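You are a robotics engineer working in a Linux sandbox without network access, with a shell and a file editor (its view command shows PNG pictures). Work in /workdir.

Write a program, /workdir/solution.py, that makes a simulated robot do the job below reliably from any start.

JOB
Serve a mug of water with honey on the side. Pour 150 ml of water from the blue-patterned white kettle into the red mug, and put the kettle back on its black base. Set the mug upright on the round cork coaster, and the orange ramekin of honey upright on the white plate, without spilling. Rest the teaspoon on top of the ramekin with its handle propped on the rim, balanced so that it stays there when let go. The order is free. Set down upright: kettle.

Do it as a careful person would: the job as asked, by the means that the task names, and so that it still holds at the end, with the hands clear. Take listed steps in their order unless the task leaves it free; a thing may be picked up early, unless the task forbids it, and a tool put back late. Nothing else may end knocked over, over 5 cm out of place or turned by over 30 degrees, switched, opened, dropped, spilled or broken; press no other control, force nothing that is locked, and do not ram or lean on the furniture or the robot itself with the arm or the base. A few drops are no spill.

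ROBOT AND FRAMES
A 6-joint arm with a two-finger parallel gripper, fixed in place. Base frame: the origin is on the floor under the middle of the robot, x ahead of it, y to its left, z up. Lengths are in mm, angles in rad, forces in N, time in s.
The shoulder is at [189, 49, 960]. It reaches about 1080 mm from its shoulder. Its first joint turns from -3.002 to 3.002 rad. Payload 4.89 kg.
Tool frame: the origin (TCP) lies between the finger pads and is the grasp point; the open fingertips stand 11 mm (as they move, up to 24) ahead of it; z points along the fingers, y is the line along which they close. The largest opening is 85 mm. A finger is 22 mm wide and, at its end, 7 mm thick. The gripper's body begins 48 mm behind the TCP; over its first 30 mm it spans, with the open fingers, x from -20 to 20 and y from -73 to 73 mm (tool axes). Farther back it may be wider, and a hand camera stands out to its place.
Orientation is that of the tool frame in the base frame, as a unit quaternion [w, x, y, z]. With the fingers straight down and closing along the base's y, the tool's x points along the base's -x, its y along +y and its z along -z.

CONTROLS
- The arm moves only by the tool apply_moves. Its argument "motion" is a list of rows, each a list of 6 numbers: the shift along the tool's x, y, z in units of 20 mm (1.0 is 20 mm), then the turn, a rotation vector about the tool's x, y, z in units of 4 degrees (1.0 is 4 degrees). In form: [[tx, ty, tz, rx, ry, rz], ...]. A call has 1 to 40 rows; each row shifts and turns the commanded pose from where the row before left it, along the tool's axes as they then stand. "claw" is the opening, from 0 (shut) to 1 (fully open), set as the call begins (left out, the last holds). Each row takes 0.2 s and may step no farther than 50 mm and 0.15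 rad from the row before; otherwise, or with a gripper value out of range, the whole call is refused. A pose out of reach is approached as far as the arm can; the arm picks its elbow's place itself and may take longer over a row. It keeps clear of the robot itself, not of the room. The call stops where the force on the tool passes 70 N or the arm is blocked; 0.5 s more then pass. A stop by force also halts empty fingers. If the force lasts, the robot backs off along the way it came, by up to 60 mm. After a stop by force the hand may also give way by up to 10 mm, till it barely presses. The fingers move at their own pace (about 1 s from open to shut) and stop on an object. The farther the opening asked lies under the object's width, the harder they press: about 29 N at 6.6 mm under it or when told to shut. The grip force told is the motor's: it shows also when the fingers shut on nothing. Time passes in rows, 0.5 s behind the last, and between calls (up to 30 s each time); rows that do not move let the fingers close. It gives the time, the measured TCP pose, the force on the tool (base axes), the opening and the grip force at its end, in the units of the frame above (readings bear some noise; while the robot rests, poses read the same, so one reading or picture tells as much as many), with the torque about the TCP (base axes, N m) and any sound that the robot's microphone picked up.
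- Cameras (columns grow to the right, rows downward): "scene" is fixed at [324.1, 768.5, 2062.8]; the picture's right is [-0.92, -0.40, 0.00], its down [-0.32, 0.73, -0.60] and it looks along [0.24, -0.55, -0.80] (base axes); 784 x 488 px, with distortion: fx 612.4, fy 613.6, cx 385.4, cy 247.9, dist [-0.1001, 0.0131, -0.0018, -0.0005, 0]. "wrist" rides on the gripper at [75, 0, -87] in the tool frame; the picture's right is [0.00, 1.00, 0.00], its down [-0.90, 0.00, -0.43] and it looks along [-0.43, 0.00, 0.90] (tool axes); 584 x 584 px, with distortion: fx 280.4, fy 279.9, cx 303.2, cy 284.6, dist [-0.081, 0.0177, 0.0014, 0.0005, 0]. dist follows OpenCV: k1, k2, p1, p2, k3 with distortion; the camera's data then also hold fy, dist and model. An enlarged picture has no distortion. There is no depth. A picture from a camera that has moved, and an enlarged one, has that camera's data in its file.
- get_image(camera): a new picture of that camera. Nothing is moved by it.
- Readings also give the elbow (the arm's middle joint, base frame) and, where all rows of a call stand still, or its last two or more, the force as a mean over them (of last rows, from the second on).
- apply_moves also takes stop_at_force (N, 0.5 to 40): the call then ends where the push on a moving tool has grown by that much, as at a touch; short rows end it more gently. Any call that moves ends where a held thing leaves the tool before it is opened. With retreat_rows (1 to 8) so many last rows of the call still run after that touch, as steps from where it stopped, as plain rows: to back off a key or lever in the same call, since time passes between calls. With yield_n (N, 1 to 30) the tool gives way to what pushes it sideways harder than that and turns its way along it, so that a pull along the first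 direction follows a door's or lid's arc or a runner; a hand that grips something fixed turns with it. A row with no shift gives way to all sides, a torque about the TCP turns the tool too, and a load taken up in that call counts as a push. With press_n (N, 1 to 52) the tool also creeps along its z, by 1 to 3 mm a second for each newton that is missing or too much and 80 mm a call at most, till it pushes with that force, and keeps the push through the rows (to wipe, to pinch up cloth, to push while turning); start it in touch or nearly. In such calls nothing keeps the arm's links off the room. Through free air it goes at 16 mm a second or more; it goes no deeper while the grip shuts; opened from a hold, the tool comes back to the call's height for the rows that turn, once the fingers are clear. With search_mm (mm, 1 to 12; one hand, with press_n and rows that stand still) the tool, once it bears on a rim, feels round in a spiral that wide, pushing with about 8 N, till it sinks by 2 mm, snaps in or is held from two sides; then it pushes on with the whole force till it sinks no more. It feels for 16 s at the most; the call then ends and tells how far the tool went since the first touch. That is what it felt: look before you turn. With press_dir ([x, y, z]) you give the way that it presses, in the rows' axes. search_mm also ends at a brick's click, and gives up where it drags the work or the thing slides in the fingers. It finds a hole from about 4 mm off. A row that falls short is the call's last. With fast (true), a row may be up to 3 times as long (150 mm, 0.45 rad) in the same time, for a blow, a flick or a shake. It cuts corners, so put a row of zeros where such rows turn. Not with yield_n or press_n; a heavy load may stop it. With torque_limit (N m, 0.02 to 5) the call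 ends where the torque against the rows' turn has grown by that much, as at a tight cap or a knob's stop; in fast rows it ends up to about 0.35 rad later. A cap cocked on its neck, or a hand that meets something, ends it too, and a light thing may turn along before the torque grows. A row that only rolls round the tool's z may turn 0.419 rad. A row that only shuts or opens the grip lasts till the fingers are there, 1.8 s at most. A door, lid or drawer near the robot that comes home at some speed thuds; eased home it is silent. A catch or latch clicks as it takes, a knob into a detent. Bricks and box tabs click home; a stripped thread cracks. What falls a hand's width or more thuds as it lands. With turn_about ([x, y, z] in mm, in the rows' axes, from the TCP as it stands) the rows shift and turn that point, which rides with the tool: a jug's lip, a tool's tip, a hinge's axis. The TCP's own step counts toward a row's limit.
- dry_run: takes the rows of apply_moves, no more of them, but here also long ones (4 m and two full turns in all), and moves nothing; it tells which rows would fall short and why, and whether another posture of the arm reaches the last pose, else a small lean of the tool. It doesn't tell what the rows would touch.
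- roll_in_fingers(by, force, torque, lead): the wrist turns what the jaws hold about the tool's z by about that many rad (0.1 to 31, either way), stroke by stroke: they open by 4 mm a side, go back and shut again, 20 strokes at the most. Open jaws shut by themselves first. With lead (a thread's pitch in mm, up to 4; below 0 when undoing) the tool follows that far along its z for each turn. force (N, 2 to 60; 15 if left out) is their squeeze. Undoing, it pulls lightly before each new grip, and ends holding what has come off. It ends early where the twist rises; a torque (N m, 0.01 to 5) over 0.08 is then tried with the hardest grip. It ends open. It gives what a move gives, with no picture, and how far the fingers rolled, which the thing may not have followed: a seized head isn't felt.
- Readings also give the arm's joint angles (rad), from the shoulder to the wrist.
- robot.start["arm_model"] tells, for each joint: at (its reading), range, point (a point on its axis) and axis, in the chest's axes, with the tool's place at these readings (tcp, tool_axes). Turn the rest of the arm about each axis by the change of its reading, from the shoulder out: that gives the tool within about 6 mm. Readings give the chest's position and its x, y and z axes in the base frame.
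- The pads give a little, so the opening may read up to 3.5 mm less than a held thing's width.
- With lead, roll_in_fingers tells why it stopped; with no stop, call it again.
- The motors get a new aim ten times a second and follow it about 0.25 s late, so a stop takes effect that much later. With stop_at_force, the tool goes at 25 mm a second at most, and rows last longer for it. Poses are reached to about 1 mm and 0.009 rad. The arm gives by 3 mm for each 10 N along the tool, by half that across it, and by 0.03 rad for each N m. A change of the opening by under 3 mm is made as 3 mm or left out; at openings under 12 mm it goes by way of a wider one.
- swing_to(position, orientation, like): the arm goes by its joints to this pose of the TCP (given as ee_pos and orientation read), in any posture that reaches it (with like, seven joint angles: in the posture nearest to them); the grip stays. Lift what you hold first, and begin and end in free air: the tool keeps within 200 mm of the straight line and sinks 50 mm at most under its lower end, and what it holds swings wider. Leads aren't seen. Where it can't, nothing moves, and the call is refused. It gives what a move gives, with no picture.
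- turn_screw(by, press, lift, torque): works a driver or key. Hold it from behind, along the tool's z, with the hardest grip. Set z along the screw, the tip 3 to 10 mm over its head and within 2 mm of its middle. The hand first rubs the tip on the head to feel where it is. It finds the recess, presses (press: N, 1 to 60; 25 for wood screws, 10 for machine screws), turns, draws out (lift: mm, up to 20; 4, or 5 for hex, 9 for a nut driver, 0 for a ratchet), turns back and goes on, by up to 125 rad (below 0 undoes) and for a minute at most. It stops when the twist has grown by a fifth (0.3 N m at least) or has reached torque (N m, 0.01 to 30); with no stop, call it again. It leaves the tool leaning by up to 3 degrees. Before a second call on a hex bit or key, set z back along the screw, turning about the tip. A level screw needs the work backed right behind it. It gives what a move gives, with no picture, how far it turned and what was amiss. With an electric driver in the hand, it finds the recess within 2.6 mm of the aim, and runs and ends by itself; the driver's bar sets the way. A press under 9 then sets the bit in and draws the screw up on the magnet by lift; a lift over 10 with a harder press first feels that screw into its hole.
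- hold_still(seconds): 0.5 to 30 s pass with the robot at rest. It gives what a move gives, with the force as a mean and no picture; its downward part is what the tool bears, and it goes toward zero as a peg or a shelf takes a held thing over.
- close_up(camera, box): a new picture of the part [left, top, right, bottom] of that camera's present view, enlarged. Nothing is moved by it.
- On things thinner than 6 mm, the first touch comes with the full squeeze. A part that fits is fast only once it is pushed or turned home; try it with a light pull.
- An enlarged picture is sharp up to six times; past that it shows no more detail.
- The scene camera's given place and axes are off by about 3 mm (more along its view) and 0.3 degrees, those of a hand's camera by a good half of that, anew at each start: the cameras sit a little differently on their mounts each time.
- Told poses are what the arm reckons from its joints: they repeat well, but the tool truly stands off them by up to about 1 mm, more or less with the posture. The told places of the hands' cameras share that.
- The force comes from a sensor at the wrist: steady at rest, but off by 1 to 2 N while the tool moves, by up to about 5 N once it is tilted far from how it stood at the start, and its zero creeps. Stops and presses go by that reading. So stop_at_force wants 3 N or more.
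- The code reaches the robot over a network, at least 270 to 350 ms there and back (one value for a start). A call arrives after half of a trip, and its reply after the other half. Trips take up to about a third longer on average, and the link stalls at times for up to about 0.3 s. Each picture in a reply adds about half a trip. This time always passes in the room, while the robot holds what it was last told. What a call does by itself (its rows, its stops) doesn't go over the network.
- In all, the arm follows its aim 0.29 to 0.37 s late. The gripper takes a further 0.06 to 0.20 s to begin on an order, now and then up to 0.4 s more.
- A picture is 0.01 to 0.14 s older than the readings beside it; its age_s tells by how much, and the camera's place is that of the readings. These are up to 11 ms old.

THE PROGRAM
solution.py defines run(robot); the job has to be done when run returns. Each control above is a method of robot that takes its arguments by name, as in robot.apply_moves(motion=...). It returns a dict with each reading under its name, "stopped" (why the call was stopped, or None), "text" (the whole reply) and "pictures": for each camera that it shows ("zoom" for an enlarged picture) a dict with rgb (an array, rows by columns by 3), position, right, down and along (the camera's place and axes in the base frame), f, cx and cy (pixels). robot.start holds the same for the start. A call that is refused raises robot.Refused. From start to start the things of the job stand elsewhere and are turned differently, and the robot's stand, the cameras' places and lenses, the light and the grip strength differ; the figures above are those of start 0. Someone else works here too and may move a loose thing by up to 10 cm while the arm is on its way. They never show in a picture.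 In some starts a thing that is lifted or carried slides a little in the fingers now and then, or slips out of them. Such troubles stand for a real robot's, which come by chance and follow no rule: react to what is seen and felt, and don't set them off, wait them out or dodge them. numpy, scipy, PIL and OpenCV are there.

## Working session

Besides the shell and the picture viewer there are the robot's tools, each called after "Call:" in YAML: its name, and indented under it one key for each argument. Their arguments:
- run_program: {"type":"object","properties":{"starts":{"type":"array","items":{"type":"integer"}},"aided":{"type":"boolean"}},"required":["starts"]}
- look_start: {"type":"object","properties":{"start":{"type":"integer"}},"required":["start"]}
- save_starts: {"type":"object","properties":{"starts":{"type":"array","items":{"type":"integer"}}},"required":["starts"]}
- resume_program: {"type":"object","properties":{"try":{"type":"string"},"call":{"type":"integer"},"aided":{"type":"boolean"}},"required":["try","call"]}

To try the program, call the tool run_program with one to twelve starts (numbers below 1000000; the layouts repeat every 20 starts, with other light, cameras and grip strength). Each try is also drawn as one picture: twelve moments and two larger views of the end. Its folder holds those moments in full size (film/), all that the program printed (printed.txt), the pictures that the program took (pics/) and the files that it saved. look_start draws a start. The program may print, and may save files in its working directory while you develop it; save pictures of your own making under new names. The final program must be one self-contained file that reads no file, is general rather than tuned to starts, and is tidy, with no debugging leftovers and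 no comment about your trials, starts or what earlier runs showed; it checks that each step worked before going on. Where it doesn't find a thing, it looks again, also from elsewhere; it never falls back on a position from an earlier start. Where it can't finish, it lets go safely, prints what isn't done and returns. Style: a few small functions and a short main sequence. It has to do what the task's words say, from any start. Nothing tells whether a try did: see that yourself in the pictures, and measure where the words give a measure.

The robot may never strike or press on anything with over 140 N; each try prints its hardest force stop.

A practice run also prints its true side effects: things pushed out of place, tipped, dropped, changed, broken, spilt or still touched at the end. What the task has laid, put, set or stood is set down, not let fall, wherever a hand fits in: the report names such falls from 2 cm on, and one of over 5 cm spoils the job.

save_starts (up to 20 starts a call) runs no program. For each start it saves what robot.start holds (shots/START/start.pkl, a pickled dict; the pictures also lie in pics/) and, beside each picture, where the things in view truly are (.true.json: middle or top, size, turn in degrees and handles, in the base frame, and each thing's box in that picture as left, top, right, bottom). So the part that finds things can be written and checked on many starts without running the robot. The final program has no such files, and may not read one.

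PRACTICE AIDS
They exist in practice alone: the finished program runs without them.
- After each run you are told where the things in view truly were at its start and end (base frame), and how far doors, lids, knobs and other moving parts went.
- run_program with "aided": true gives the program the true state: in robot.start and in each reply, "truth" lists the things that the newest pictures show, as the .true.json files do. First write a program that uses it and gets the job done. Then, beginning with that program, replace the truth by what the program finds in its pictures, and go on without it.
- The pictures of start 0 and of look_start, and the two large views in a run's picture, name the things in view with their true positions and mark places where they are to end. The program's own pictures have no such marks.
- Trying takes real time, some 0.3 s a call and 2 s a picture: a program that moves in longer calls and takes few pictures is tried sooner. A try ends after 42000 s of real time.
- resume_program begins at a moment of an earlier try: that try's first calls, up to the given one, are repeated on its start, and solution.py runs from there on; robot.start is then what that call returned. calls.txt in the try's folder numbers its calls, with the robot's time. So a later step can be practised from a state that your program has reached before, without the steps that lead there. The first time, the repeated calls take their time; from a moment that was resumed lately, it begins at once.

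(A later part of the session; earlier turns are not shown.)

```bash
mkdir -p /workdir/dev; cd /workdir; cat > dev/base.py <<'EOF'
import numpy as np, cv2, pickle, time
from scipy.spatial.transform import Rotation as Rot

def unit(v):
    v = np.asarray(v, float); return v / np.linalg.norm(v)

def pose_of(r):
    w, x, y, z = r["orientation"]
    return np.array(r["ee_pos"], float), Rot.from_quat([x, y, z, w]).as_matrix()

def frame(z, x):
    z = unit(z); x = np.asarray(x, float); x = unit(x - z * (x @ z))
    return np.column_stack([x, np.cross(z, x), z])

def heading(a):
    return np.array([np.cos(a), np.sin(a), 0.0])

def down(a):
    return frame([0, 0, -1], -heading(a))

def project(pic, P):
    P = np.asarray(P, float)
    d = P - pic["position"]
    z = d @ pic["along"]; x = d @ pic["right"] / z; y = d @ pic["down"] / z
    k1, k2, p1, p2, k3 = pic.get("dist", np.zeros(5))
    r2 = x*x + y*y; g = 1 + k1*r2 + k2*r2*r2 + k3*r2**3
    xd = x*g + 2*p1*x*y + p2*(r2 + 2*x*x); yd = y*g + p1*(r2 + 2*y*y) + 2*p2*x*y
    return np.stack([pic["cx"] + pic["f"]*xd, pic["cy"] + pic.get("fy", pic["f"])*yd], -1)

def rays(pic, uv):
    uv = np.asarray(uv, float).reshape(-1, 1, 2)
    K = np.array([[pic["f"], 0, pic["cx"]], [0, pic.get("fy", pic["f"]), pic["cy"]], [0, 0, 1]])
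    n = cv2.undistortPoints(uv, K, np.array(pic.get("dist", np.zeros(5)), float)).reshape(-1, 2)
    return n[:, :1]*pic["right"] + n[:, 1:]*pic["down"] + pic["along"]

def on_plane(pic, uv, z):
    d = rays(pic, uv)
    return pic["position"] + d * ((z - pic["position"][2]) / d[:, 2:])

class Arm:
    def __init__(s, robot):
        s.robot = robot; s.last = robot.start; s.p, s.R = pose_of(s.last); s.n = 0
    def rows(s, poses, step, turn):
        out = []; p, R = s.p, s.R
        for q, Q in poses:
            rv = Rot.from_matrix(R.T @ Q).as_rotvec()
            n = max(1, int(np.ceil(max(np.linalg.norm(q - p) / step, np.linalg.norm(rv) / turn))))
            dR = Rot.from_rotvec(rv / n).as_matrix(); dp = (q - p) / n
            for _ in range(n):
                out.append([*(R.T @ dp / 20), *(np.degrees(rv / n) / 4)]); R = R @ dR
            p, R = q, Q
        return [[float(v) for v in r] for r in out]
    def path(s, poses, step=40, turn=0.12, rest=0, **kw):
        poses = [(np.array(q, float), Q) for q, Q in poses]
        rows = s.rows(poses, step, turn) + [[0.0]*6]*rest
        for i in range(0, len(rows), 40):
            s.last = s.robot.apply_moves(motion=rows[i:i+40], **kw)
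            if s.last["stopped"]: break
        s.p, s.R = pose_of(s.last)
        return s.last
    def go(s, p=None, R=None, **kw):
        return s.path([(s.p if p is None else p, s.R if R is None else R)], **kw)
    def claw(s, mm, n=6):
        s.last = s.robot.apply_moves(motion=[[0.0]*6]*n, claw=float(np.clip(mm/85, 0, 1)))
        return s.last
    def pic(s, cam="wrist", tag=None):
        r = s.robot.get_image(camera=cam); pic = r["pictures"][cam]
        if tag: pickle.dump(r, open(f"{tag}.pkl", "wb"))
        return pic
    def zoom(s, cam, box, tag=None):
        r = s.robot.close_up(camera=cam, box=[int(b) for b in box]); pic = r["pictures"]["zoom"]
        if tag: pickle.dump(r, open(f"{tag}.pkl", "wb"))
        return pic

def truth(r):
    t = r["truth"]
    if isinstance(t, dict): t = t["things"]
    return {x["name"]: x for x in t}

CAM = np.array([75, 0, -87.0])
def view_pose(target, dist, az, el):
    """Tool pose whose camera looks at target along azimuth az, el below the horizon."""
    look = heading(az) * np.cos(el) - np.array([0, 0, np.sin(el)])
    e2 = el + np.arcsin(0.43)
    return look, e2
EOF
python3 - <<'EOF'
import sys; sys.path.insert(0,'/workdir/dev')
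from base import *
s=pickle.load(open('/workdir/shots/0/start.pkl','rb')); pic=s['pictures']['scene']
np.set_printoptions(suppress=True,precision=0)
print(on_plane(pic,[(150,168),(475,277),(580,75),(222,487),(590,487),(485,130),(532,207),(700,85)],915))
# ortho
def ortho(pic,z=915,res=2):
    X,Y=np.meshgrid(np.arange(1400,200,-res),np.arange(700,-800,-res),indexing='ij')
    uv=project(pic,np.stack([X,Y,0*X+z],-1)).astype(np.float32)
    return cv2.remap(pic['rgb'],uv[...,0],uv[...,1],cv2.INTER_LINEAR)
ims=[ortho(pickle.load(open(f'/workdir/shots/{i}/start.pkl','rb'))['pictures']['scene']) for i in (0,8,11,13)]
cv2.imwrite('/workdir/tmp/o.png',np.vstack([np.hstack(ims[:2]),np.hstack(ims[2:])])[...,::-1])
EOF
cat > dev/e1.py <<'EOF'

def run(robot):
    np.set_printoptions(suppress=True, precision=2)
    a = Arm(robot); T = truth(robot.start)
    print(robot.start["truth"])
    sc = robot.start["pictures"]["scene"]
    for n in ["ceramic kettle", "mug", "ramekin", "teaspoon"]:
        uv = project(sc, T[n]["centre"]); h = 80 if "kettle" in n else 50
        z = a.zoom("scene", [uv[0]-h, uv[1]-h, uv[0]+h, uv[1]+h], "z_"+n[:3])
        print({k: (v if k != "rgb" else v.shape) for k, v in z.items()})
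    def look(target, dist, az, el, tag):
        d = heading(az)*np.cos(el) - np.array([0, 0, np.sin(el)])
        e2 = el - np.arcsin(0.43)
        z = heading(az)*np.cos(e2) - np.array([0, 0, np.sin(e2)])
        x = heading(az)*np.sin(e2) + np.array([0, 0, np.cos(e2)])
        R = frame(z, x); p = np.array(target) - d*dist - R @ CAM
        print(tag, p, robot.dry_run(motion=a.rows([(p, R)], 100, 0.3))["text"])
    for n in ["teaspoon", "ramekin", "mug"]:
        c = np.array(T[n]["centre"])
        r = a.go([c[0]-10, c[1], 1150], down(0))
        r = a.go([c[0]-10, c[1], c[2]+90], down(0)); print(r["text"])
        a.pic(tag="w_"+n)
        a.zoom("wrist", [170, 170, 430, 430], "wz_"+n)
        r = a.go([c[0]-10, c[1], 1150], down(0))
    r = a.go([700, 0, 1200], down(0)); print(r["text"]); a.pic(tag="w_over")
    for i in range(6):
        r = robot.hold_still(seconds=10); print(r["time"], r["force"], r["ft_torque"])
    print(r["text"])
EOF
cat dev/base.py dev/e1.py > solution.py
```

```text
[[1350.  -15.  915.]
 [ 453.  -31.  915.]
 [ 395. -866.  915.]
 [ 727.  604.  915.]
 [ 102.  331.  915.]
 [ 585. -508.  915.]
 [ 391. -288.  915.]
 [  42. -983.  915.]]
```

Call:
run_program:
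  starts: [0]
  aided: true

```text
start 0: the program ran to its end; ended at 92 s after 27 calls; force stops 0; side effects: teaspoon lies in ramekin, not on its rim; picture: runs/002_start0/film.png
truly, at the start (base frame, mm): ceramic kettle middle [1028.0, -40.0, 1020.0], turned -143.0 degrees; mug middle [597.0, 351.0, 962.0], turned 81.0 degrees; cork coaster middle [509.0, 55.0, 918.0], turned 27.0 degrees; ramekin middle [555.0, -141.0, 936.0], turned -142.0 degrees; side plate middle [594.0, -349.0, 927.0], turned 59.0 degrees; teaspoon middle [453.0, -101.0, 919.0], turned 147.0 degrees; faucet spout middle [358.0, -722.0, 1248.0], turned to 0.0 degrees (shut -35.0, open 70.0)
truly, at the end (base frame, mm): ceramic kettle middle [1028.0, -40.0, 1020.0], turned -143.0 degrees; mug middle [597.0, 351.0, 962.0], turned 81.0 degrees; cork coaster middle [509.0, 55.0, 918.0], turned 27.0 degrees; ramekin middle [555.0, -141.0, 936.0], turned -142.0 degrees; side plate middle [594.0, -349.0, 927.0], turned 59.0 degrees; teaspoon middle [453.0, -101.0, 919.0], turned 147.0 degrees; kettle lid middle [1032.0, -37.0, 1113.0], turned to -0.0 degrees (shut 0.0, open 82.0); cake fork middle [431.0, 177.0, 919.0], turned -45.0 degrees; kettle base middle [1034.0, -35.0, 926.0], turned -143.0 degrees; kettle base plug middle [1089.0, 212.0, 1100.0], turned -45.0 degrees
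truly, parts that move: faucet spout turns from -35 (shut) to 70 (open) degrees: 0 at the start, 0 to 0 on the way, 0 at the end; pan drawer slides from 0 (shut) to 450 (open) mm: 0 at the start, 0 to 0 on the way, 0 at the end; kettle lid turns from 0 (shut) to 82 (open) degrees: -0 at the start, -0 to -0 on the way, -0 at the end
 0.  ]), 'down': array([-0.32,  0.73, -0.6 ]), 'along': array([ 0.24, -0.55, -0.8 ]), 'f': 2974.1, 'cx': -94.6, 'cy': 218.6, 'age_s': 0.127, 'rgb': (488, 784, 3)}
time: 6.0
ee_pos: [443.1, -100.7, 1009.0]
orientation: [0.001, 0.0, 1.0, 0.001]
force: [0.0, 0.1, -0.1]
ft_torque: [-0.03, -0.01, 0.01]
finger_gap: 85.1
finger_force: 0.1
joint angles: [-0.604, -0.237, 0.0, 2.126, 1.89, 1.569, -0.604]
elbow: [-18.2, 62.9, 1373.1]
joints allow a turn about the tool's z of: [3.665, -2.443]
chest position: [0.0, -0.1, 960.0]
chest axes: [[1.0, 0.0, 0.0], [0.0, 1.0, 0.0], [0.0, 0.0, 1.0]]
time: 12.3
ee_pos: [544.8, -141.2, 1026.6]
orientation: [0.002, 0.001, 1.0, -0.002]
force: [0.3, 0.0, 0.2]
ft_torque: [-0.03, 0.04, -0.01]
finger_gap: 85.1
finger_force: 0.0
joint angles: [-0.552, 0.028, 0.0, 1.845, 1.878, 1.571, -0.55]
elbow: [73.9, 0.0, 1385.0]
joints allow a turn about the tool's z of: [3.491, -2.443]
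chest position: [0.0, -0.1, 960.0]
chest axes: [[1.0, 0.0, 0.0], [0.0, 1.0, 0.0], [0.0, 0.0, 1.0]]
time: 20.5
ee_pos: [587.1, 350.5, 1053.0]
orientation: [0.003, -0.001, 1.0, -0.001]
force: [0.3, -0.4, 0.2]
ft_torque: [0.02, 0.06, -0.01]
finger_gap: 85.1
finger_force: 0.0
joint angles: [0.375, 0.316, 0.0, 1.435, 1.754, 1.574, 0.374]
elbow: [180.0, 54.8, 1364.1]
joints allow a turn about the tool's z of: [2.618, -3.316]
chest position: [0.0, -0.1, 960.0]
chest axes: [[1.0, 0.0, 0.0], [0.0, 1.0, 0.0], [0.0, 0.0, 1.0]]
time: 26.1
ee_pos: [700.7, 1.1, 1200.3]
orientation: [0.0, -0.003, 1.0, 0.002]
force: [0.2, -0.1, 0.2]
ft_torque: [-0.01, 0.05, 0.02]
finger_gap: 85.1
finger_force: 0.0
joint angles: [-0.209, 0.344, 0.0, 1.014, 1.358, 1.567, -0.215]
elbow: [201.9, -23.1, 1359.9]
joints allow a turn about the tool's z of: [3.142, -2.793]
chest position: [0.0, -0.1, 960.0]
chest axes: [[1.0, -0.0001, 0.0], [0.0001, 1.0, 0.0], [0.0, 0.0, 1.0]]
37.4 [-0.4, -0.1, 0.0] [-0.02, -0.05, 0.0]
48.2 [0.0, -0.1, -0.1] [-0.01, 0.01, 0.0]
59.1 [0.0, 0.1, 0.0] [-0.05, 0.01, 0.01]
70.1 [0.1, -0.1, 0.3] [-0.02, 0.03, 0.0]
80.9 [0.1, -0.1, 0.0] [-0.02, 0.02, 0.01]
91.7 [-0.3, 0.3, 0.0] [-0.07, -0.03, 0.0]
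time: 91.7
ee_pos: [700.8, 1.1, 1200.3]
orientation: [0.0, -0.002, 1.0, 0.0]
force: [-0.3, 0.3, 0.0]
mean force: [-0.17, 0.03, 0.03]
ft_torque: [-0.07, -0.03, 0.0]
finger_gap: 85.1
finger_force: 0.0
joint angles: [-0.209, 0.344, 0.0, 1.016, 1.36, 1.571, -0.215]
elbow: [201.9, -23.1, 1359.9]
chest position: [0.0, -0.1, 960.0]
chest axes: [[1.0, 0.0, 0.0], [0.0, 1.0, 0.0], [0.0, 0.0, 1.0]]
```

View /workdir/tmp/o.png

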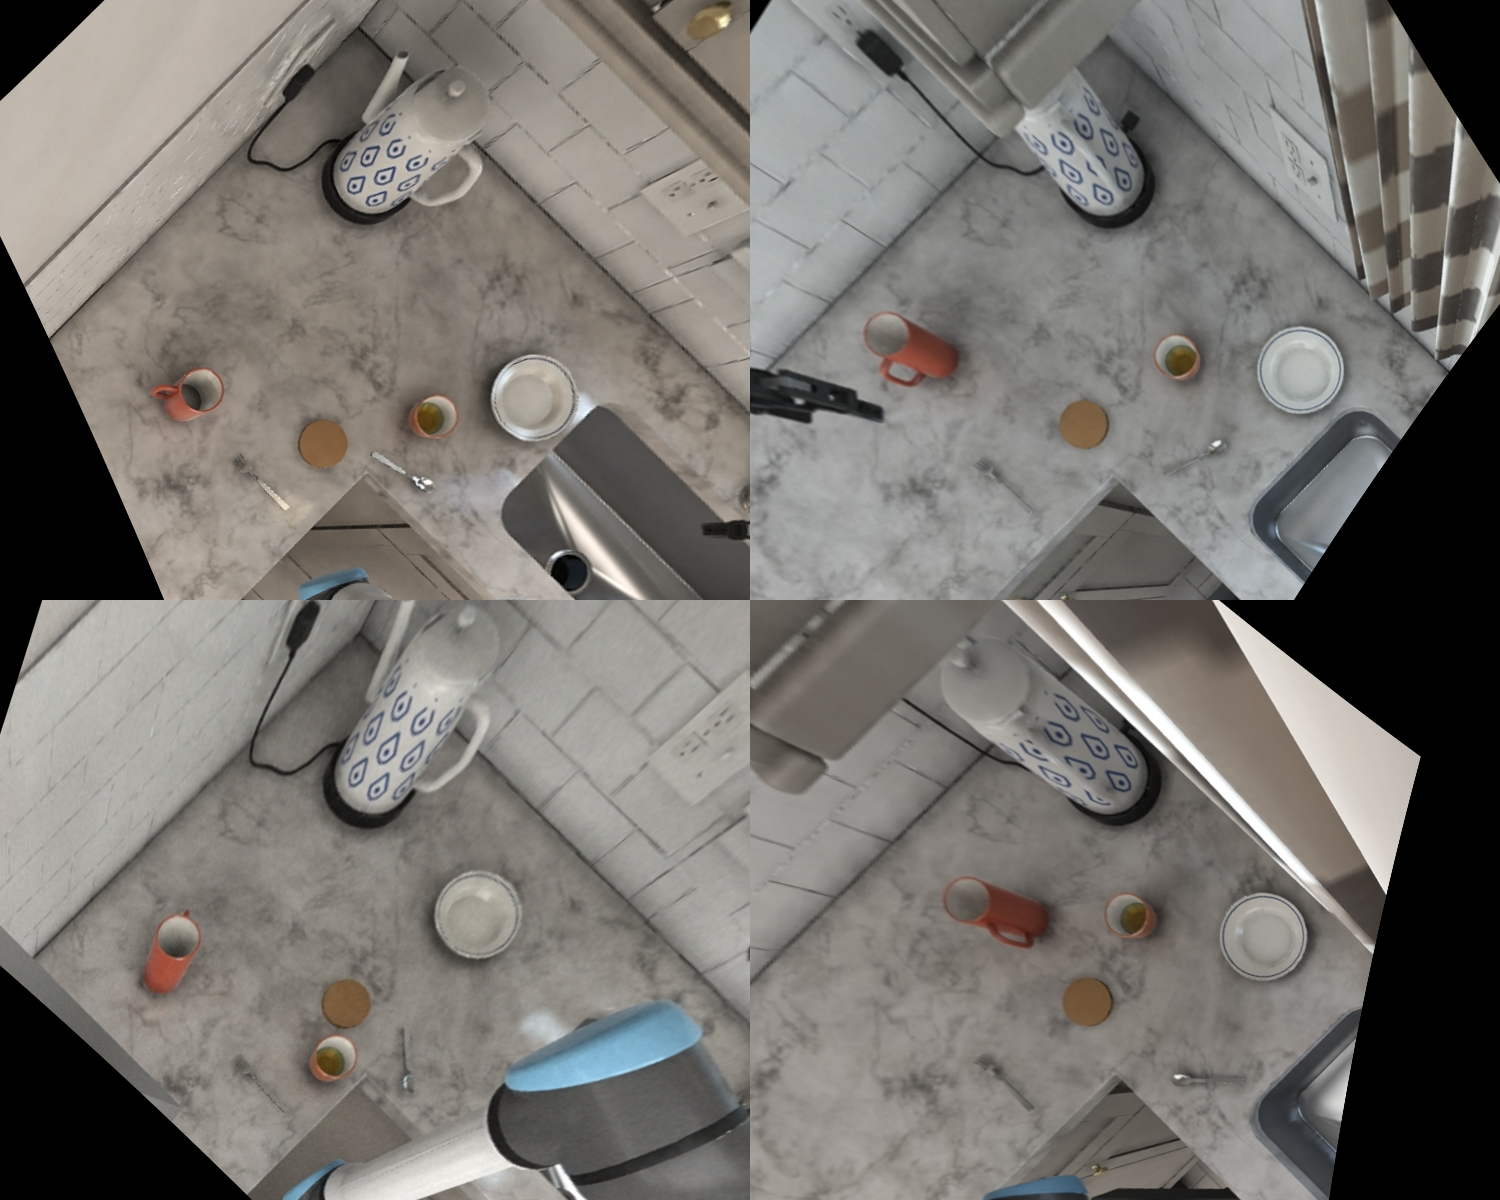

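```bash
cd /workdir; ls -R runs/002_start0 | head -80; cat runs/002_start0/calls.txt | head -20; head -c 3000 runs/002_start0/printed.txt
```

```text
runs/002_start0:
calls.txt
film
film.png
pics
printed.txt
solution.py
w_mug.pkl
w_over.pkl
w_ramekin.pkl
w_teaspoon.pkl
wz_mug.pkl
wz_ramekin.pkl
wz_teaspoon.pkl
z_cer.pkl
z_mug.pkl
z_ram.pkl
z_tea.pkl

runs/002_start0/film:
00_0s.png
01_6s.png
02_12s.png
03_19s.png
04_26s.png
05_37s.png
06_48s.png
07_59s.png
08_70s.png
09_81s.png
10_92s.png
11_92s.png

runs/002_start0/pics:
000_scene.json
000_scene.png
000_wrist.json
000_wrist.png
001_zoom.json
001_zoom.png
002_zoom.json
002_zoom.png
003_zoom.json
003_zoom.png
004_zoom.json
004_zoom.png
008_wrist.json
008_wrist.png
009_zoom.json
009_zoom.png
014_wrist.json
014_wrist.png
015_zoom.json
015_zoom.png
020_wrist.json
020_wrist.png
021_zoom.json
021_zoom.png
025_wrist.json
025_wrist.png
1 0.2 s close_up
2 0.7 s close_up
3 1.2 s close_up
4 1.6 s close_up
5 4.2 s apply_moves
6 6.0 s apply_moves
7 6.4 s get_image
8 6.8 s close_up
9 8.8 s apply_moves
10 10.4 s apply_moves
11 12.3 s apply_moves
12 12.6 s get_image
13 13.1 s close_up
14 15.1 s apply_moves
15 18.7 s apply_moves
16 20.5 s apply_moves
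17 20.8 s get_image
18 21.3 s close_up
19 23.1 s apply_moves
20 26.1 s apply_moves
[{'name': 'ceramic kettle', 'centre': [1028.0, -40.0, 1020.0], 'size': [261.0, 154.0, 178.0], 'yaw': -143.0, 'tilt': 0, 'foot_top_z': [931.0, 1109.0], 'handles': [[934.0, -111.0, 1046.0]]}, {'name': 'mug', 'centre': [597.0, 351.0, 962.0], 'size': [119.0, 80.0, 93.0], 'yaw': 81.0, 'tilt': 0, 'foot_top_z': [915.0, 1008.0], 'handles': [[606.0, 402.0, 968.0]]}, {'name': 'cork coaster', 'centre': [509.0, 55.0, 918.0], 'size': [96.0, 96.0, 6.0], 'yaw': 27.0, 'tilt': 0, 'foot_top_z': [915.0, 921.0]}, {'name': 'ramekin', 'centre': [555.0, -141.0, 936.0], 'size': [84.0, 80.0, 41.0], 'yaw': -142.0, 'tilt': 0, 'foot_top_z': [915.0, 956.0]}, {'name': 'side plate', 'centre': [594.0, -349.0, 927.0], 'size': [170.0, 170.0, 24.0], 'yaw': 59.0, 'tilt': 0, 'foot_top_z': [915.0, 939.0]}, {'name': 'teaspoon', 'centre': [453.0, -101.0, 919.0], 'size': [27.0, 140.0, 8.0], 'yaw': 147.0, 'tilt': 0, 'foot_top_z': [915.0, 923.0]}, {'name': 'faucet spout', 'centre': [358.0, -722.0, 1248.0], 'handles': [[324.0, -652.0, 1190.0]], 'moves': 'turns', 'axis': [0.0, 0.0, 1.0], 'pivot': [397.0, -805.0, 0.0], 'now': 0.0, 'shut_open': [-35.0, 70.0]}]
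{'position': array([ 324.1,  768.5, 2062.8]), 'right': array([-0.92, -0.4 ,  0.  ]), 'down': array([-0.32,  0.73, -0.6 ]), 'along': array([ 0.24, -0.55, -0.8 ]), 'f': 1840.5, 'cx': 801.7, 'cy': 487.5, 'age_s': 0.126, 'rgb': (488, 784, 3)}
{'position': array([ 324.1,  768.5, 2062.8]), 'right': array([-0.92, -0.4 ,  0.  ]), 'down': array([-0.32,  0.73, -0.6 ]), 'along': array([ 0.24, -0.55, -0.8 ]), 'f': 2928.0, 'cx': 597.2, 'cy': -431.3, 'age_s': 0.126, 'rgb': (488, 784, 3)}
{'position': array([ 324.1,  768.5, 2062.8]), 'right': array([-0.92, -0.4 ,  0.  ]), 'down': array([-0.32,  0.73, -0.6 ]), 'along': array([ 0.24, -0.55, -0.8 ]), 'f': 2984.5, 'cx': 75.7, 'cy': 370.4, 'age_s': 0.105, 'rgb': (488, 784, 3)}
{'position': array([ 324.1,  768.5, 2062.8]), 'right': array([-0.92, -0.4 ,  0.  ]), 'down': array([-0.32,  0.73, -0.6 ]), 'along': array([ 0.24, -0.55, -0.8 ]), 'f': 2974.1, 'cx': -94.6, 'cy': 218.6, 'age_s': 0.127, 'rgb': (488, 784, 3)}
time: 6.0
ee_pos: [443.1, -100.7, 1009.0]
orientation: [0.001, 0.0, 1.0, 0.001]
force: [0.0, 0.1, -0.1]
ft_torque: [-0.03, -0.01, 0.01]
finger_gap: 85.1
finger_force: 0.1
joint angles: [-0.604, -0.237, 0.0, 2.126, 1.89, 1.569, -0.604]
elbow: [-18.2, 62.9, 1373.1]
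joints allow a turn about the tool's z of: [3.665, -2.443]
chest position: [0.0, -0.1, 960.0]
chest axes: [[1.0, 0.0, 0.0], [0.0, 1.0, 0.0], [0.0, 0.0, 1.0]]
time: 12.3
ee_pos: [544.8, -141.2, 1026.6]
orientation: [0.002, 0.001, 1.0, -0.002]
force: [0.3, 0.0, 0.2]
ft_torque: [-0.03, 0.04, -0.01]
finger_gap: 85.1
finger_force: 0.0
joint angles: [-0.552, 0.028, 0.0, 1.845, 1.878, 1.571, -0.55]
elbow: [73.9, 0.0, 1385.0]
joints allow a turn about the tool's z of: [3.491, -2.443]
chest position: [0.0, -0.1, 960.0]
chest axes: [[1.0, 0.0, 0.0], [0.0, 1.0, 0.0], [0.0, 0.0, 1.0]]
time: 20.5
ee_pos: [587.1, 350.5, 1053.0]
orientation: [0.003, -0.00
```

```bash
cd /workdir; cat > dev/mont.py <<'EOF'
import sys, cv2, numpy as np
def mont(files, out, cols=3, w=520):
    ims=[cv2.imread(f) if isinstance(f,str) else f for f in files]
    ims=[cv2.resize(i,(w,int(i.shape[0]*w/i.shape[1])),interpolation=cv2.INTER_AREA if i.shape[1]>w else cv2.INTER_CUBIC) for i in ims]
    rows=[]
    for i in range(0,len(ims),cols):
        r=ims[i:i+cols]; h=max(x.shape[0] for x in r)
        row=np.zeros((h,w*cols,3),np.uint8)
        for j,x in enumerate(r): row[:x.shape[0],j*w:j*w+w]=x
        rows.append(row)
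    cv2.imwrite(out,np.vstack(rows))
if __name__=="__main__":
    mont(sys.argv[4:],sys.argv[1],int(sys.argv[2]),int(sys.argv[3]))
EOF
cd runs/002_start0/pics; python3 /workdir/dev/mont.py /workdir/tmp/a.png 2 784 00[1-4]_zoom.png; python3 /workdir/dev/mont.py /workdir/tmp/b.png 3 520 008_wrist.png 014_wrist.png 020_wrist.png 009_zoom.png 015_zoom.png 021_zoom.png 025_wrist.png
```

```text
(no output)
```

View /workdir/tmp/a.png

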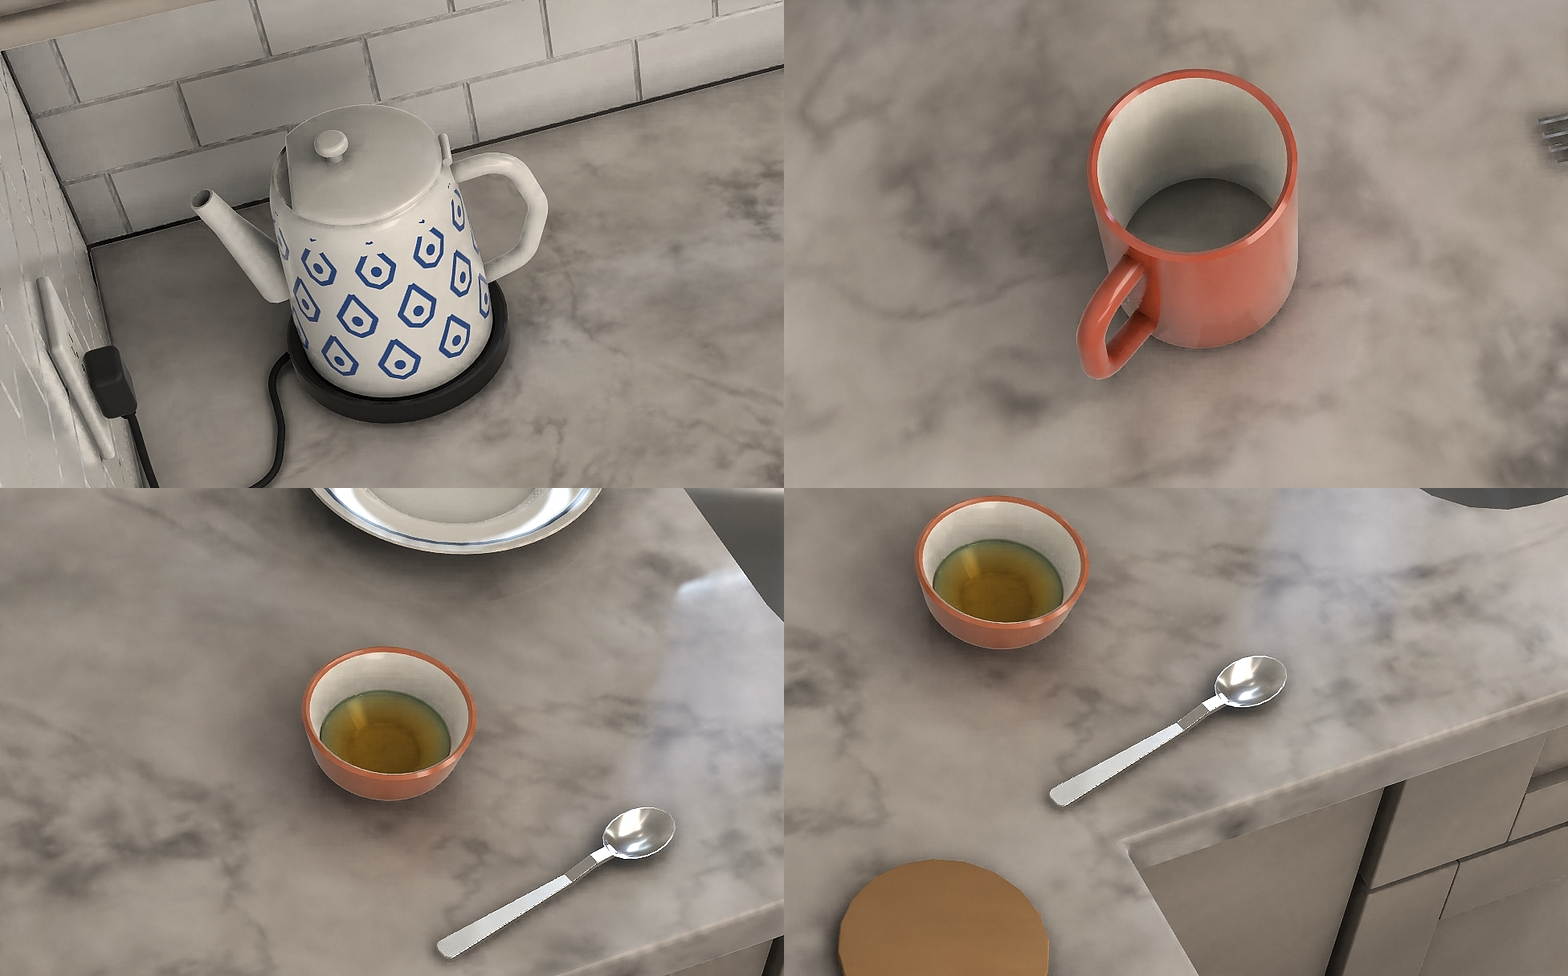

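View /workdir/tmp/b.png

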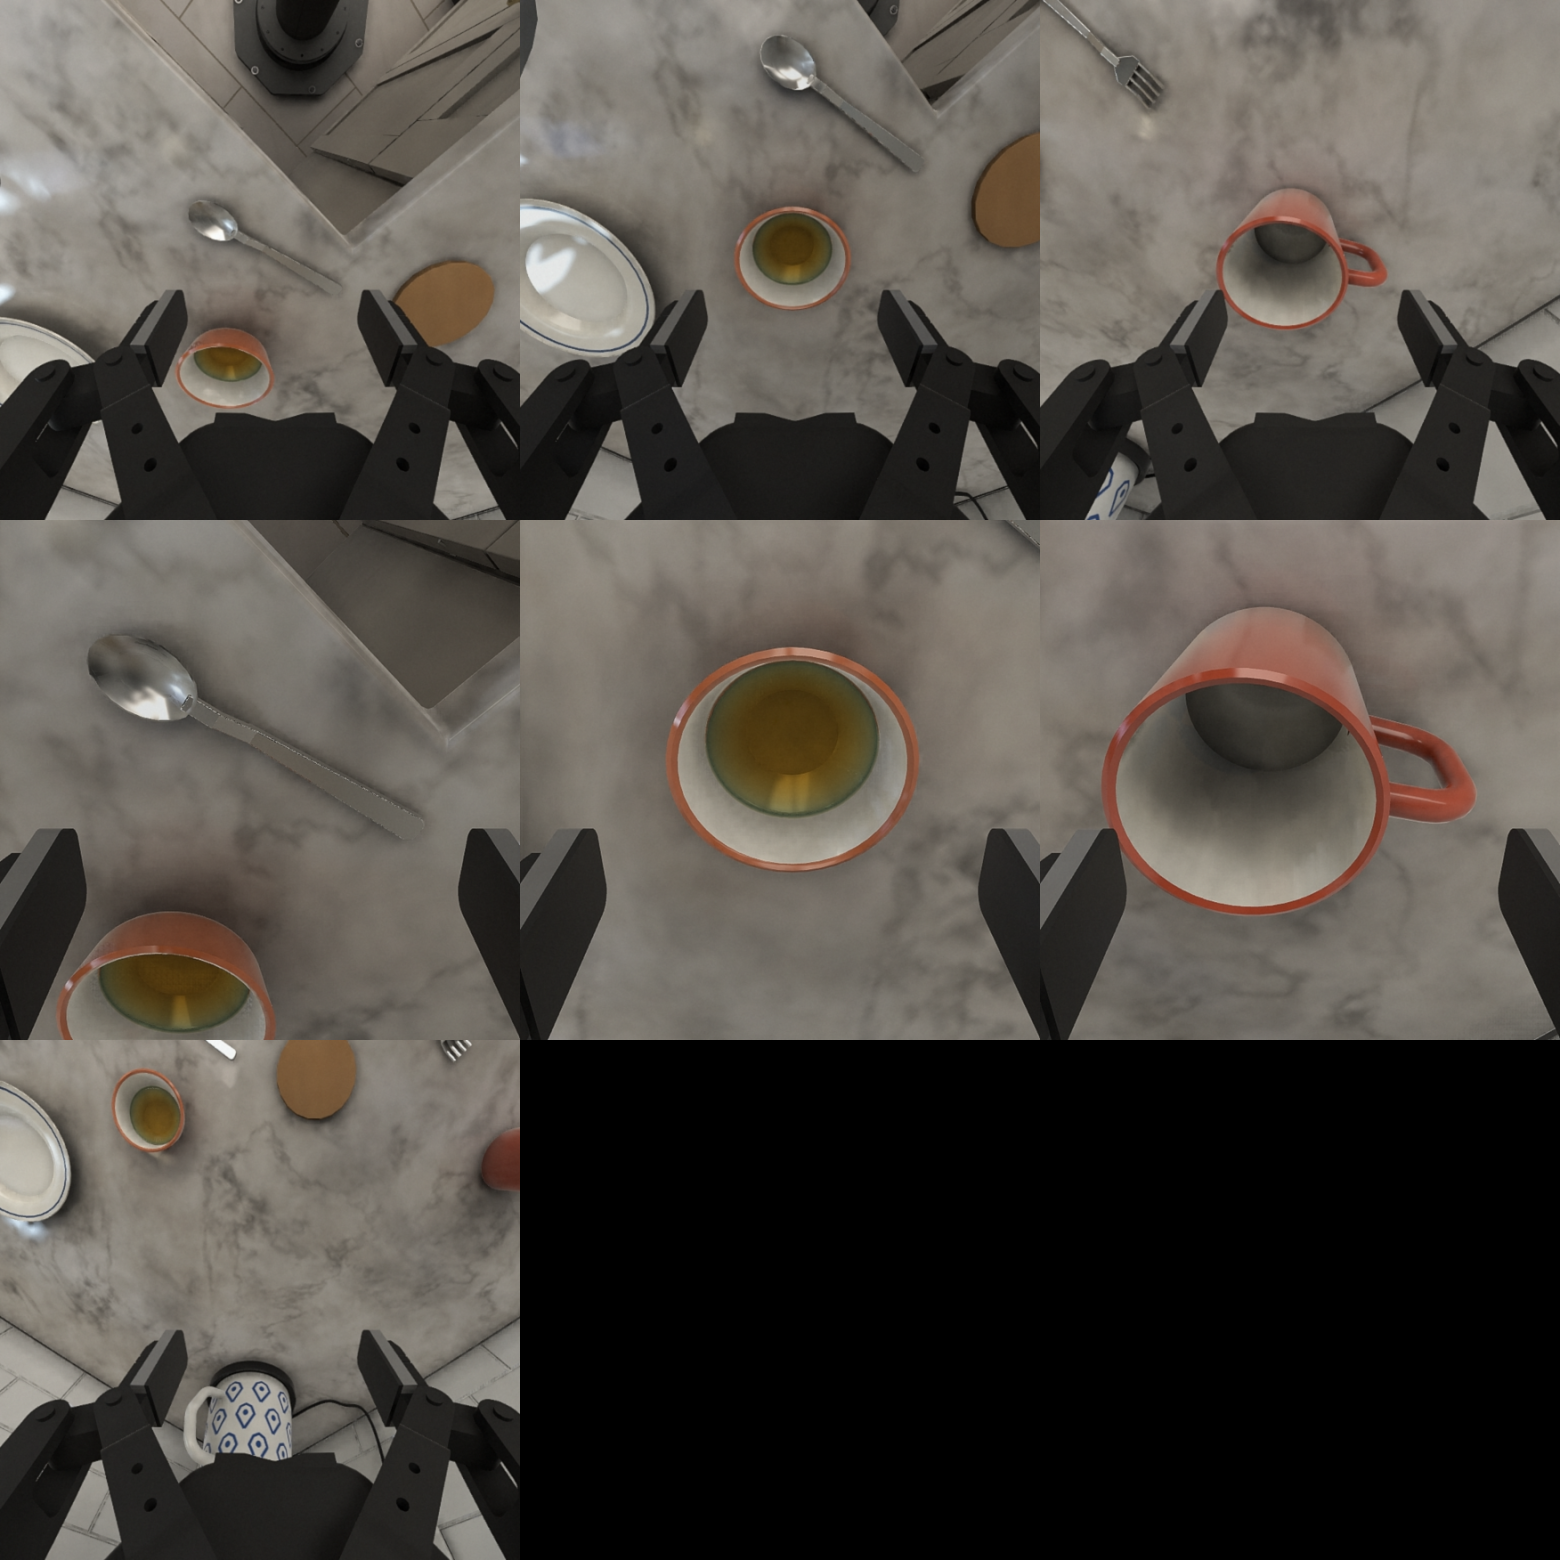

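```bash
cd /workdir; cat >> dev/base.py <<'EOF'

def tool(az, pitch):
    """z along azimuth az, pitch below the horizon, camera underneath / behind."""
    z = heading(az)*np.cos(pitch) - np.array([0, 0, np.sin(pitch)])
    x = -heading(az)*np.sin(pitch) - np.array([0, 0, np.cos(pitch)])
    return frame(z, x)

def look_pose(target, dist, az, el, off=0.22):
    d = heading(az)*np.cos(el) - np.array([0, 0, np.sin(el)])
    R = tool(az, el + off)
    return np.array(target, float) - d*dist - R @ CAM, R

def zoom_at(a, pic, cam, P, radius, tag=None):
    uv = project(pic, P); h = radius * pic["f"] / ((np.array(P) - pic["position"]) @ pic["along"])
    H, W = pic["rgb"].shape[:2]
    return a.zoom(cam, [max(0, uv[0]-h), max(0, uv[1]-h), min(W, uv[0]+h), min(H, uv[1]+h)], tag)
D = np.radians
EOF
cat > dev/e2.py <<'EOF'

def run(robot):
    np.set_printoptions(suppress=True, precision=2)
    a = Arm(robot); T = truth(robot.start)
    K = np.array([1034, -35, 1030.])
    a.go([600, 0, 1250], down(0))
    for i, (dist, az, el) in enumerate([(380, -53, 10), (350, -10, 25), (330, 37, 10), (330, 37, 40)]):
        p, R = look_pose(K, dist, D(az), D(el))
        r = a.go(p, R); print(p, r["ee_pos"], r["joint angles"], r["stopped"])
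        pic = a.pic(tag=f"k{i}"); zoom_at(a, pic, "wrist", K, 150, f"kz{i}")
        a.pic("scene")
        for j in range(2):
            r = robot.hold_still(seconds=3); print(r["time"], r["mean force"], r["ft_torque"])
    for j in range(12):
        r = robot.hold_still(seconds=2); print(r["time"], r["mean force"], r["ft_torque"])
    for j in range(12):
        r = robot.hold_still(seconds=10); print(r["time"], r["mean force"], r["ft_torque"])
EOF
cat dev/base.py dev/e2.py > solution.py
```

```text
(no output)
```

Call:
run_program:
  starts: [0]
  aided: true

```text
start 0: the program ran to its end; ended at 214 s after 49 calls; force stops 0; side effects: teaspoon lies in ramekin, not on its rim; picture: runs/003_start0/film.png
truly, at the start (base frame, mm): ceramic kettle middle [1028.0, -40.0, 1020.0], turned -143.0 degrees; mug middle [597.0, 351.0, 962.0], turned 81.0 degrees; cork coaster middle [509.0, 55.0, 918.0], turned 27.0 degrees; ramekin middle [555.0, -141.0, 936.0], turned -142.0 degrees; side plate middle [594.0, -349.0, 927.0], turned 59.0 degrees; teaspoon middle [453.0, -101.0, 919.0], turned 147.0 degrees; faucet spout middle [358.0, -722.0, 1248.0], turned to 0.0 degrees (shut -35.0, open 70.0)
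truly, at the end (base frame, mm): ceramic kettle middle [1028.0, -40.0, 1020.0], turned -143.0 degrees; mug middle [597.0, 351.0, 962.0], turned 81.0 degrees; cork coaster middle [509.0, 55.0, 918.0], turned 27.0 degrees; ramekin middle [555.0, -141.0, 936.0], turned -142.0 degrees; side plate middle [594.0, -349.0, 927.0], turned 59.0 degrees; teaspoon middle [453.0, -101.0, 919.0], turned 147.0 degrees; kettle lid middle [1032.0, -37.0, 1113.0], turned to -0.0 degrees (shut 0.0, open 82.0); kettle base middle [1034.0, -35.0, 926.0], turned -143.0 degrees; kettle switch middle [1123.0, -99.0, 953.0], turned to -0.0 degrees (shut 0.0, open 14.0); kettle base cord middle [1078.0, 149.0, 952.0]; kettle base plug middle [1089.0, 212.0, 1100.0], turned -45.0 degrees
truly, parts that move: faucet spout turns from -35 (shut) to 70 (open) degrees: 0 at the start, 0 to 0 on the way, 0 at the end; kettle lid turns from 0 (shut) to 82 (open) degrees: -0 at the start, -0 to -0 on the way, -0 at the end; kettle switch turns from 0 (shut) to 14 (open) degrees: -0 at the start, -0 to -0 on the way, -0 at the end
[ 874.47  176.7  1131.78] [857.6, 165.7, 1141.1] [0.284, 0.688, 0.0, 1.143, 2.494, 2.536, 0.782] None
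12.0 [1.87, 1.09, -0.12] [-0.17, 0.12, -0.25]
15.8 [1.88, 1.08, -0.04] [-0.11, 0.13, -0.2]
[ 834.56    0.17 1184.25] [834.0, 0.2, 1184.7] [-0.173, 0.319, 0.0, 1.536, 2.768, 1.576, 0.002] None
23.4 [1.0, 1.57, -0.5] [-0.17, -0.02, -0.16]
27.2 [1.0, 1.56, -0.49] [-0.16, 0.04, -0.15]
[ 861.62 -164.9  1123.1 ] [861.6, -165.5, 1122.7] [-0.644, 0.585, 0.0, 1.388, 2.555, 0.482, -0.932] None
35.2 [-0.74, 2.2, -0.93] [-0.06, -0.19, -0.29]
39.0 [-0.74, 2.21, -0.99] [-0.04, -0.2, -0.26]
[ 921.89 -119.48 1218.55] [888.4, -148.6, 1154.2] [-0.564, 0.585, 0.0, 1.131, 2.145, 0.717, -1.011] stopped in row 5: the arm was blocked; the commanded pose is now the measured one
46.7 [-0.38, 1.61, -0.53] [-0.12, -0.13, -0.16]
50.6 [-0.39, 1.6, -0.53] [-0.1, -0.19, -0.19]
53.4 [-0.4, 1.58, -0.54] [-0.11, -0.16, -0.18]
56.2 [-0.44, 1.6, -0.53] [-0.09, -0.17, -0.17]
59.0 [-0.4, 1.59, -0.53] [-0.09, -0.18, -0.18]
61.9 [-0.43, 1.63, -0.46] [-0.08, -0.16, -0.15]
64.7 [-0.43, 1.66, -0.47] [-0.11, -0.13, -0.17]
67.5 [-0.46, 1.65, -0.45] [-0.05, -0.2, -0.15]
70.3 [-0.49, 1.65, -0.49] [-0.1, -0.19, -0.2]
73.2 [-0.49, 1.68, -0.5] [-0.13, -0.14, -0.18]
76.0 [-0.49, 1.71, -0.54] [-0.09, -0.22, -0.2]
78.8 [-0.47, 1.69, -0.51] [-0.11, -0.14, -0.15]
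81.6 [-0.46, 1.69, -0.52] [-0.09, -0.2, -0.18]
84.4 [-0.52, 1.7, -0.53] [-0.1, -0.2, -0.2]
95.2 [-0.48, 1.69, -0.56] [-0.11, -0.14, -0.15]
106.1 [-0.47, 1.7, -0.57] [-0.09, -0.17, -0.16]
116.9 [-0.49, 1.69, -0.63] [-0.07, -0.21, -0.18]
127.7 [-0.51, 1.64, -0.64] [-0.1, -0.2, -0.2]
138.5 [-0.52, 1.59, -0.6] [-0.09, -0.19, -0.19]
149.3 [-0.5, 1.6, -0.59] [-0.08, -0.17, -0.15]
160.2 [-0.49, 1.66, -0.56] [-0.1, -0.18, -0.19]
171.0 [-0.48, 1.62, -0.55] [-0.09, -0.21, -0.2]
181.8 [-0.48, 1.66, -0.54] [-0.11, -0.16, -0.19]
192.7 [-0.48, 1.71, -0.51] [-0.11, -0.2, -0.22]
203.5 [-0.56, 1.76, -0.53] [-0.17, -0.15, -0.23]
214.3 [-0.54, 1.79, -0.57] [-0.09, -0.16, -0.16]
```

```bash
cd /workdir; d=$(ls -d runs/* | tail -1); echo $d; cat $d/printed.txt; python3 dev/mont.py tmp/a.png 2 700 $d/pics/*zoom.png;  python3 dev/mont.py tmp/b.png 2 700 $(ls $d/pics/*scene.png | tail -4)
```

```text
runs/003_start0
[ 874.47  176.7  1131.78] [857.6, 165.7, 1141.1] [0.284, 0.688, 0.0, 1.143, 2.494, 2.536, 0.782] None
12.0 [1.87, 1.09, -0.12] [-0.17, 0.12, -0.25]
15.8 [1.88, 1.08, -0.04] [-0.11, 0.13, -0.2]
[ 834.56    0.17 1184.25] [834.0, 0.2, 1184.7] [-0.173, 0.319, 0.0, 1.536, 2.768, 1.576, 0.002] None
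23.4 [1.0, 1.57, -0.5] [-0.17, -0.02, -0.16]
27.2 [1.0, 1.56, -0.49] [-0.16, 0.04, -0.15]
[ 861.62 -164.9  1123.1 ] [861.6, -165.5, 1122.7] [-0.644, 0.585, 0.0, 1.388, 2.555, 0.482, -0.932] None
35.2 [-0.74, 2.2, -0.93] [-0.06, -0.19, -0.29]
39.0 [-0.74, 2.21, -0.99] [-0.04, -0.2, -0.26]
[ 921.89 -119.48 1218.55] [888.4, -148.6, 1154.2] [-0.564, 0.585, 0.0, 1.131, 2.145, 0.717, -1.011] stopped in row 5: the arm was blocked; the commanded pose is now the measured one
46.7 [-0.38, 1.61, -0.53] [-0.12, -0.13, -0.16]
50.6 [-0.39, 1.6, -0.53] [-0.1, -0.19, -0.19]
53.4 [-0.4, 1.58, -0.54] [-0.11, -0.16, -0.18]
56.2 [-0.44, 1.6, -0.53] [-0.09, -0.17, -0.17]
59.0 [-0.4, 1.59, -0.53] [-0.09, -0.18, -0.18]
61.9 [-0.43, 1.63, -0.46] [-0.08, -0.16, -0.15]
64.7 [-0.43, 1.66, -0.47] [-0.11, -0.13, -0.17]
67.5 [-0.46, 1.65, -0.45] [-0.05, -0.2, -0.15]
70.3 [-0.49, 1.65, -0.49] [-0.1, -0.19, -0.2]
73.2 [-0.49, 1.68, -0.5] [-0.13, -0.14, -0.18]
76.0 [-0.49, 1.71, -0.54] [-0.09, -0.22, -0.2]
78.8 [-0.47, 1.69, -0.51] [-0.11, -0.14, -0.15]
81.6 [-0.46, 1.69, -0.52] [-0.09, -0.2, -0.18]
84.4 [-0.52, 1.7, -0.53] [-0.1, -0.2, -0.2]
95.2 [-0.48, 1.69, -0.56] [-0.11, -0.14, -0.15]
106.1 [-0.47, 1.7, -0.57] [-0.09, -0.17, -0.16]
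116.9 [-0.49, 1.69, -0.63] [-0.07, -0.21, -0.18]
127.7 [-0.51, 1.64, -0.64] [-0.1, -0.2, -0.2]
138.5 [-0.52, 1.59, -0.6] [-0.09, -0.19, -0.19]
149.3 [-0.5, 1.6, -0.59] [-0.08, -0.17, -0.15]
160.2 [-0.49, 1.66, -0.56] [-0.1, -0.18, -0.19]
171.0 [-0.48, 1.62, -0.55] [-0.09, -0.21, -0.2]
181.8 [-0.48, 1.66, -0.54] [-0.11, -0.16, -0.19]
192.7 [-0.48, 1.71, -0.51] [-0.11, -0.2, -0.22]
203.5 [-0.56, 1.76, -0.53] [-0.17, -0.15, -0.23]
214.3 [-0.54, 1.79, -0.57] [-0.09, -0.16, -0.16]
```

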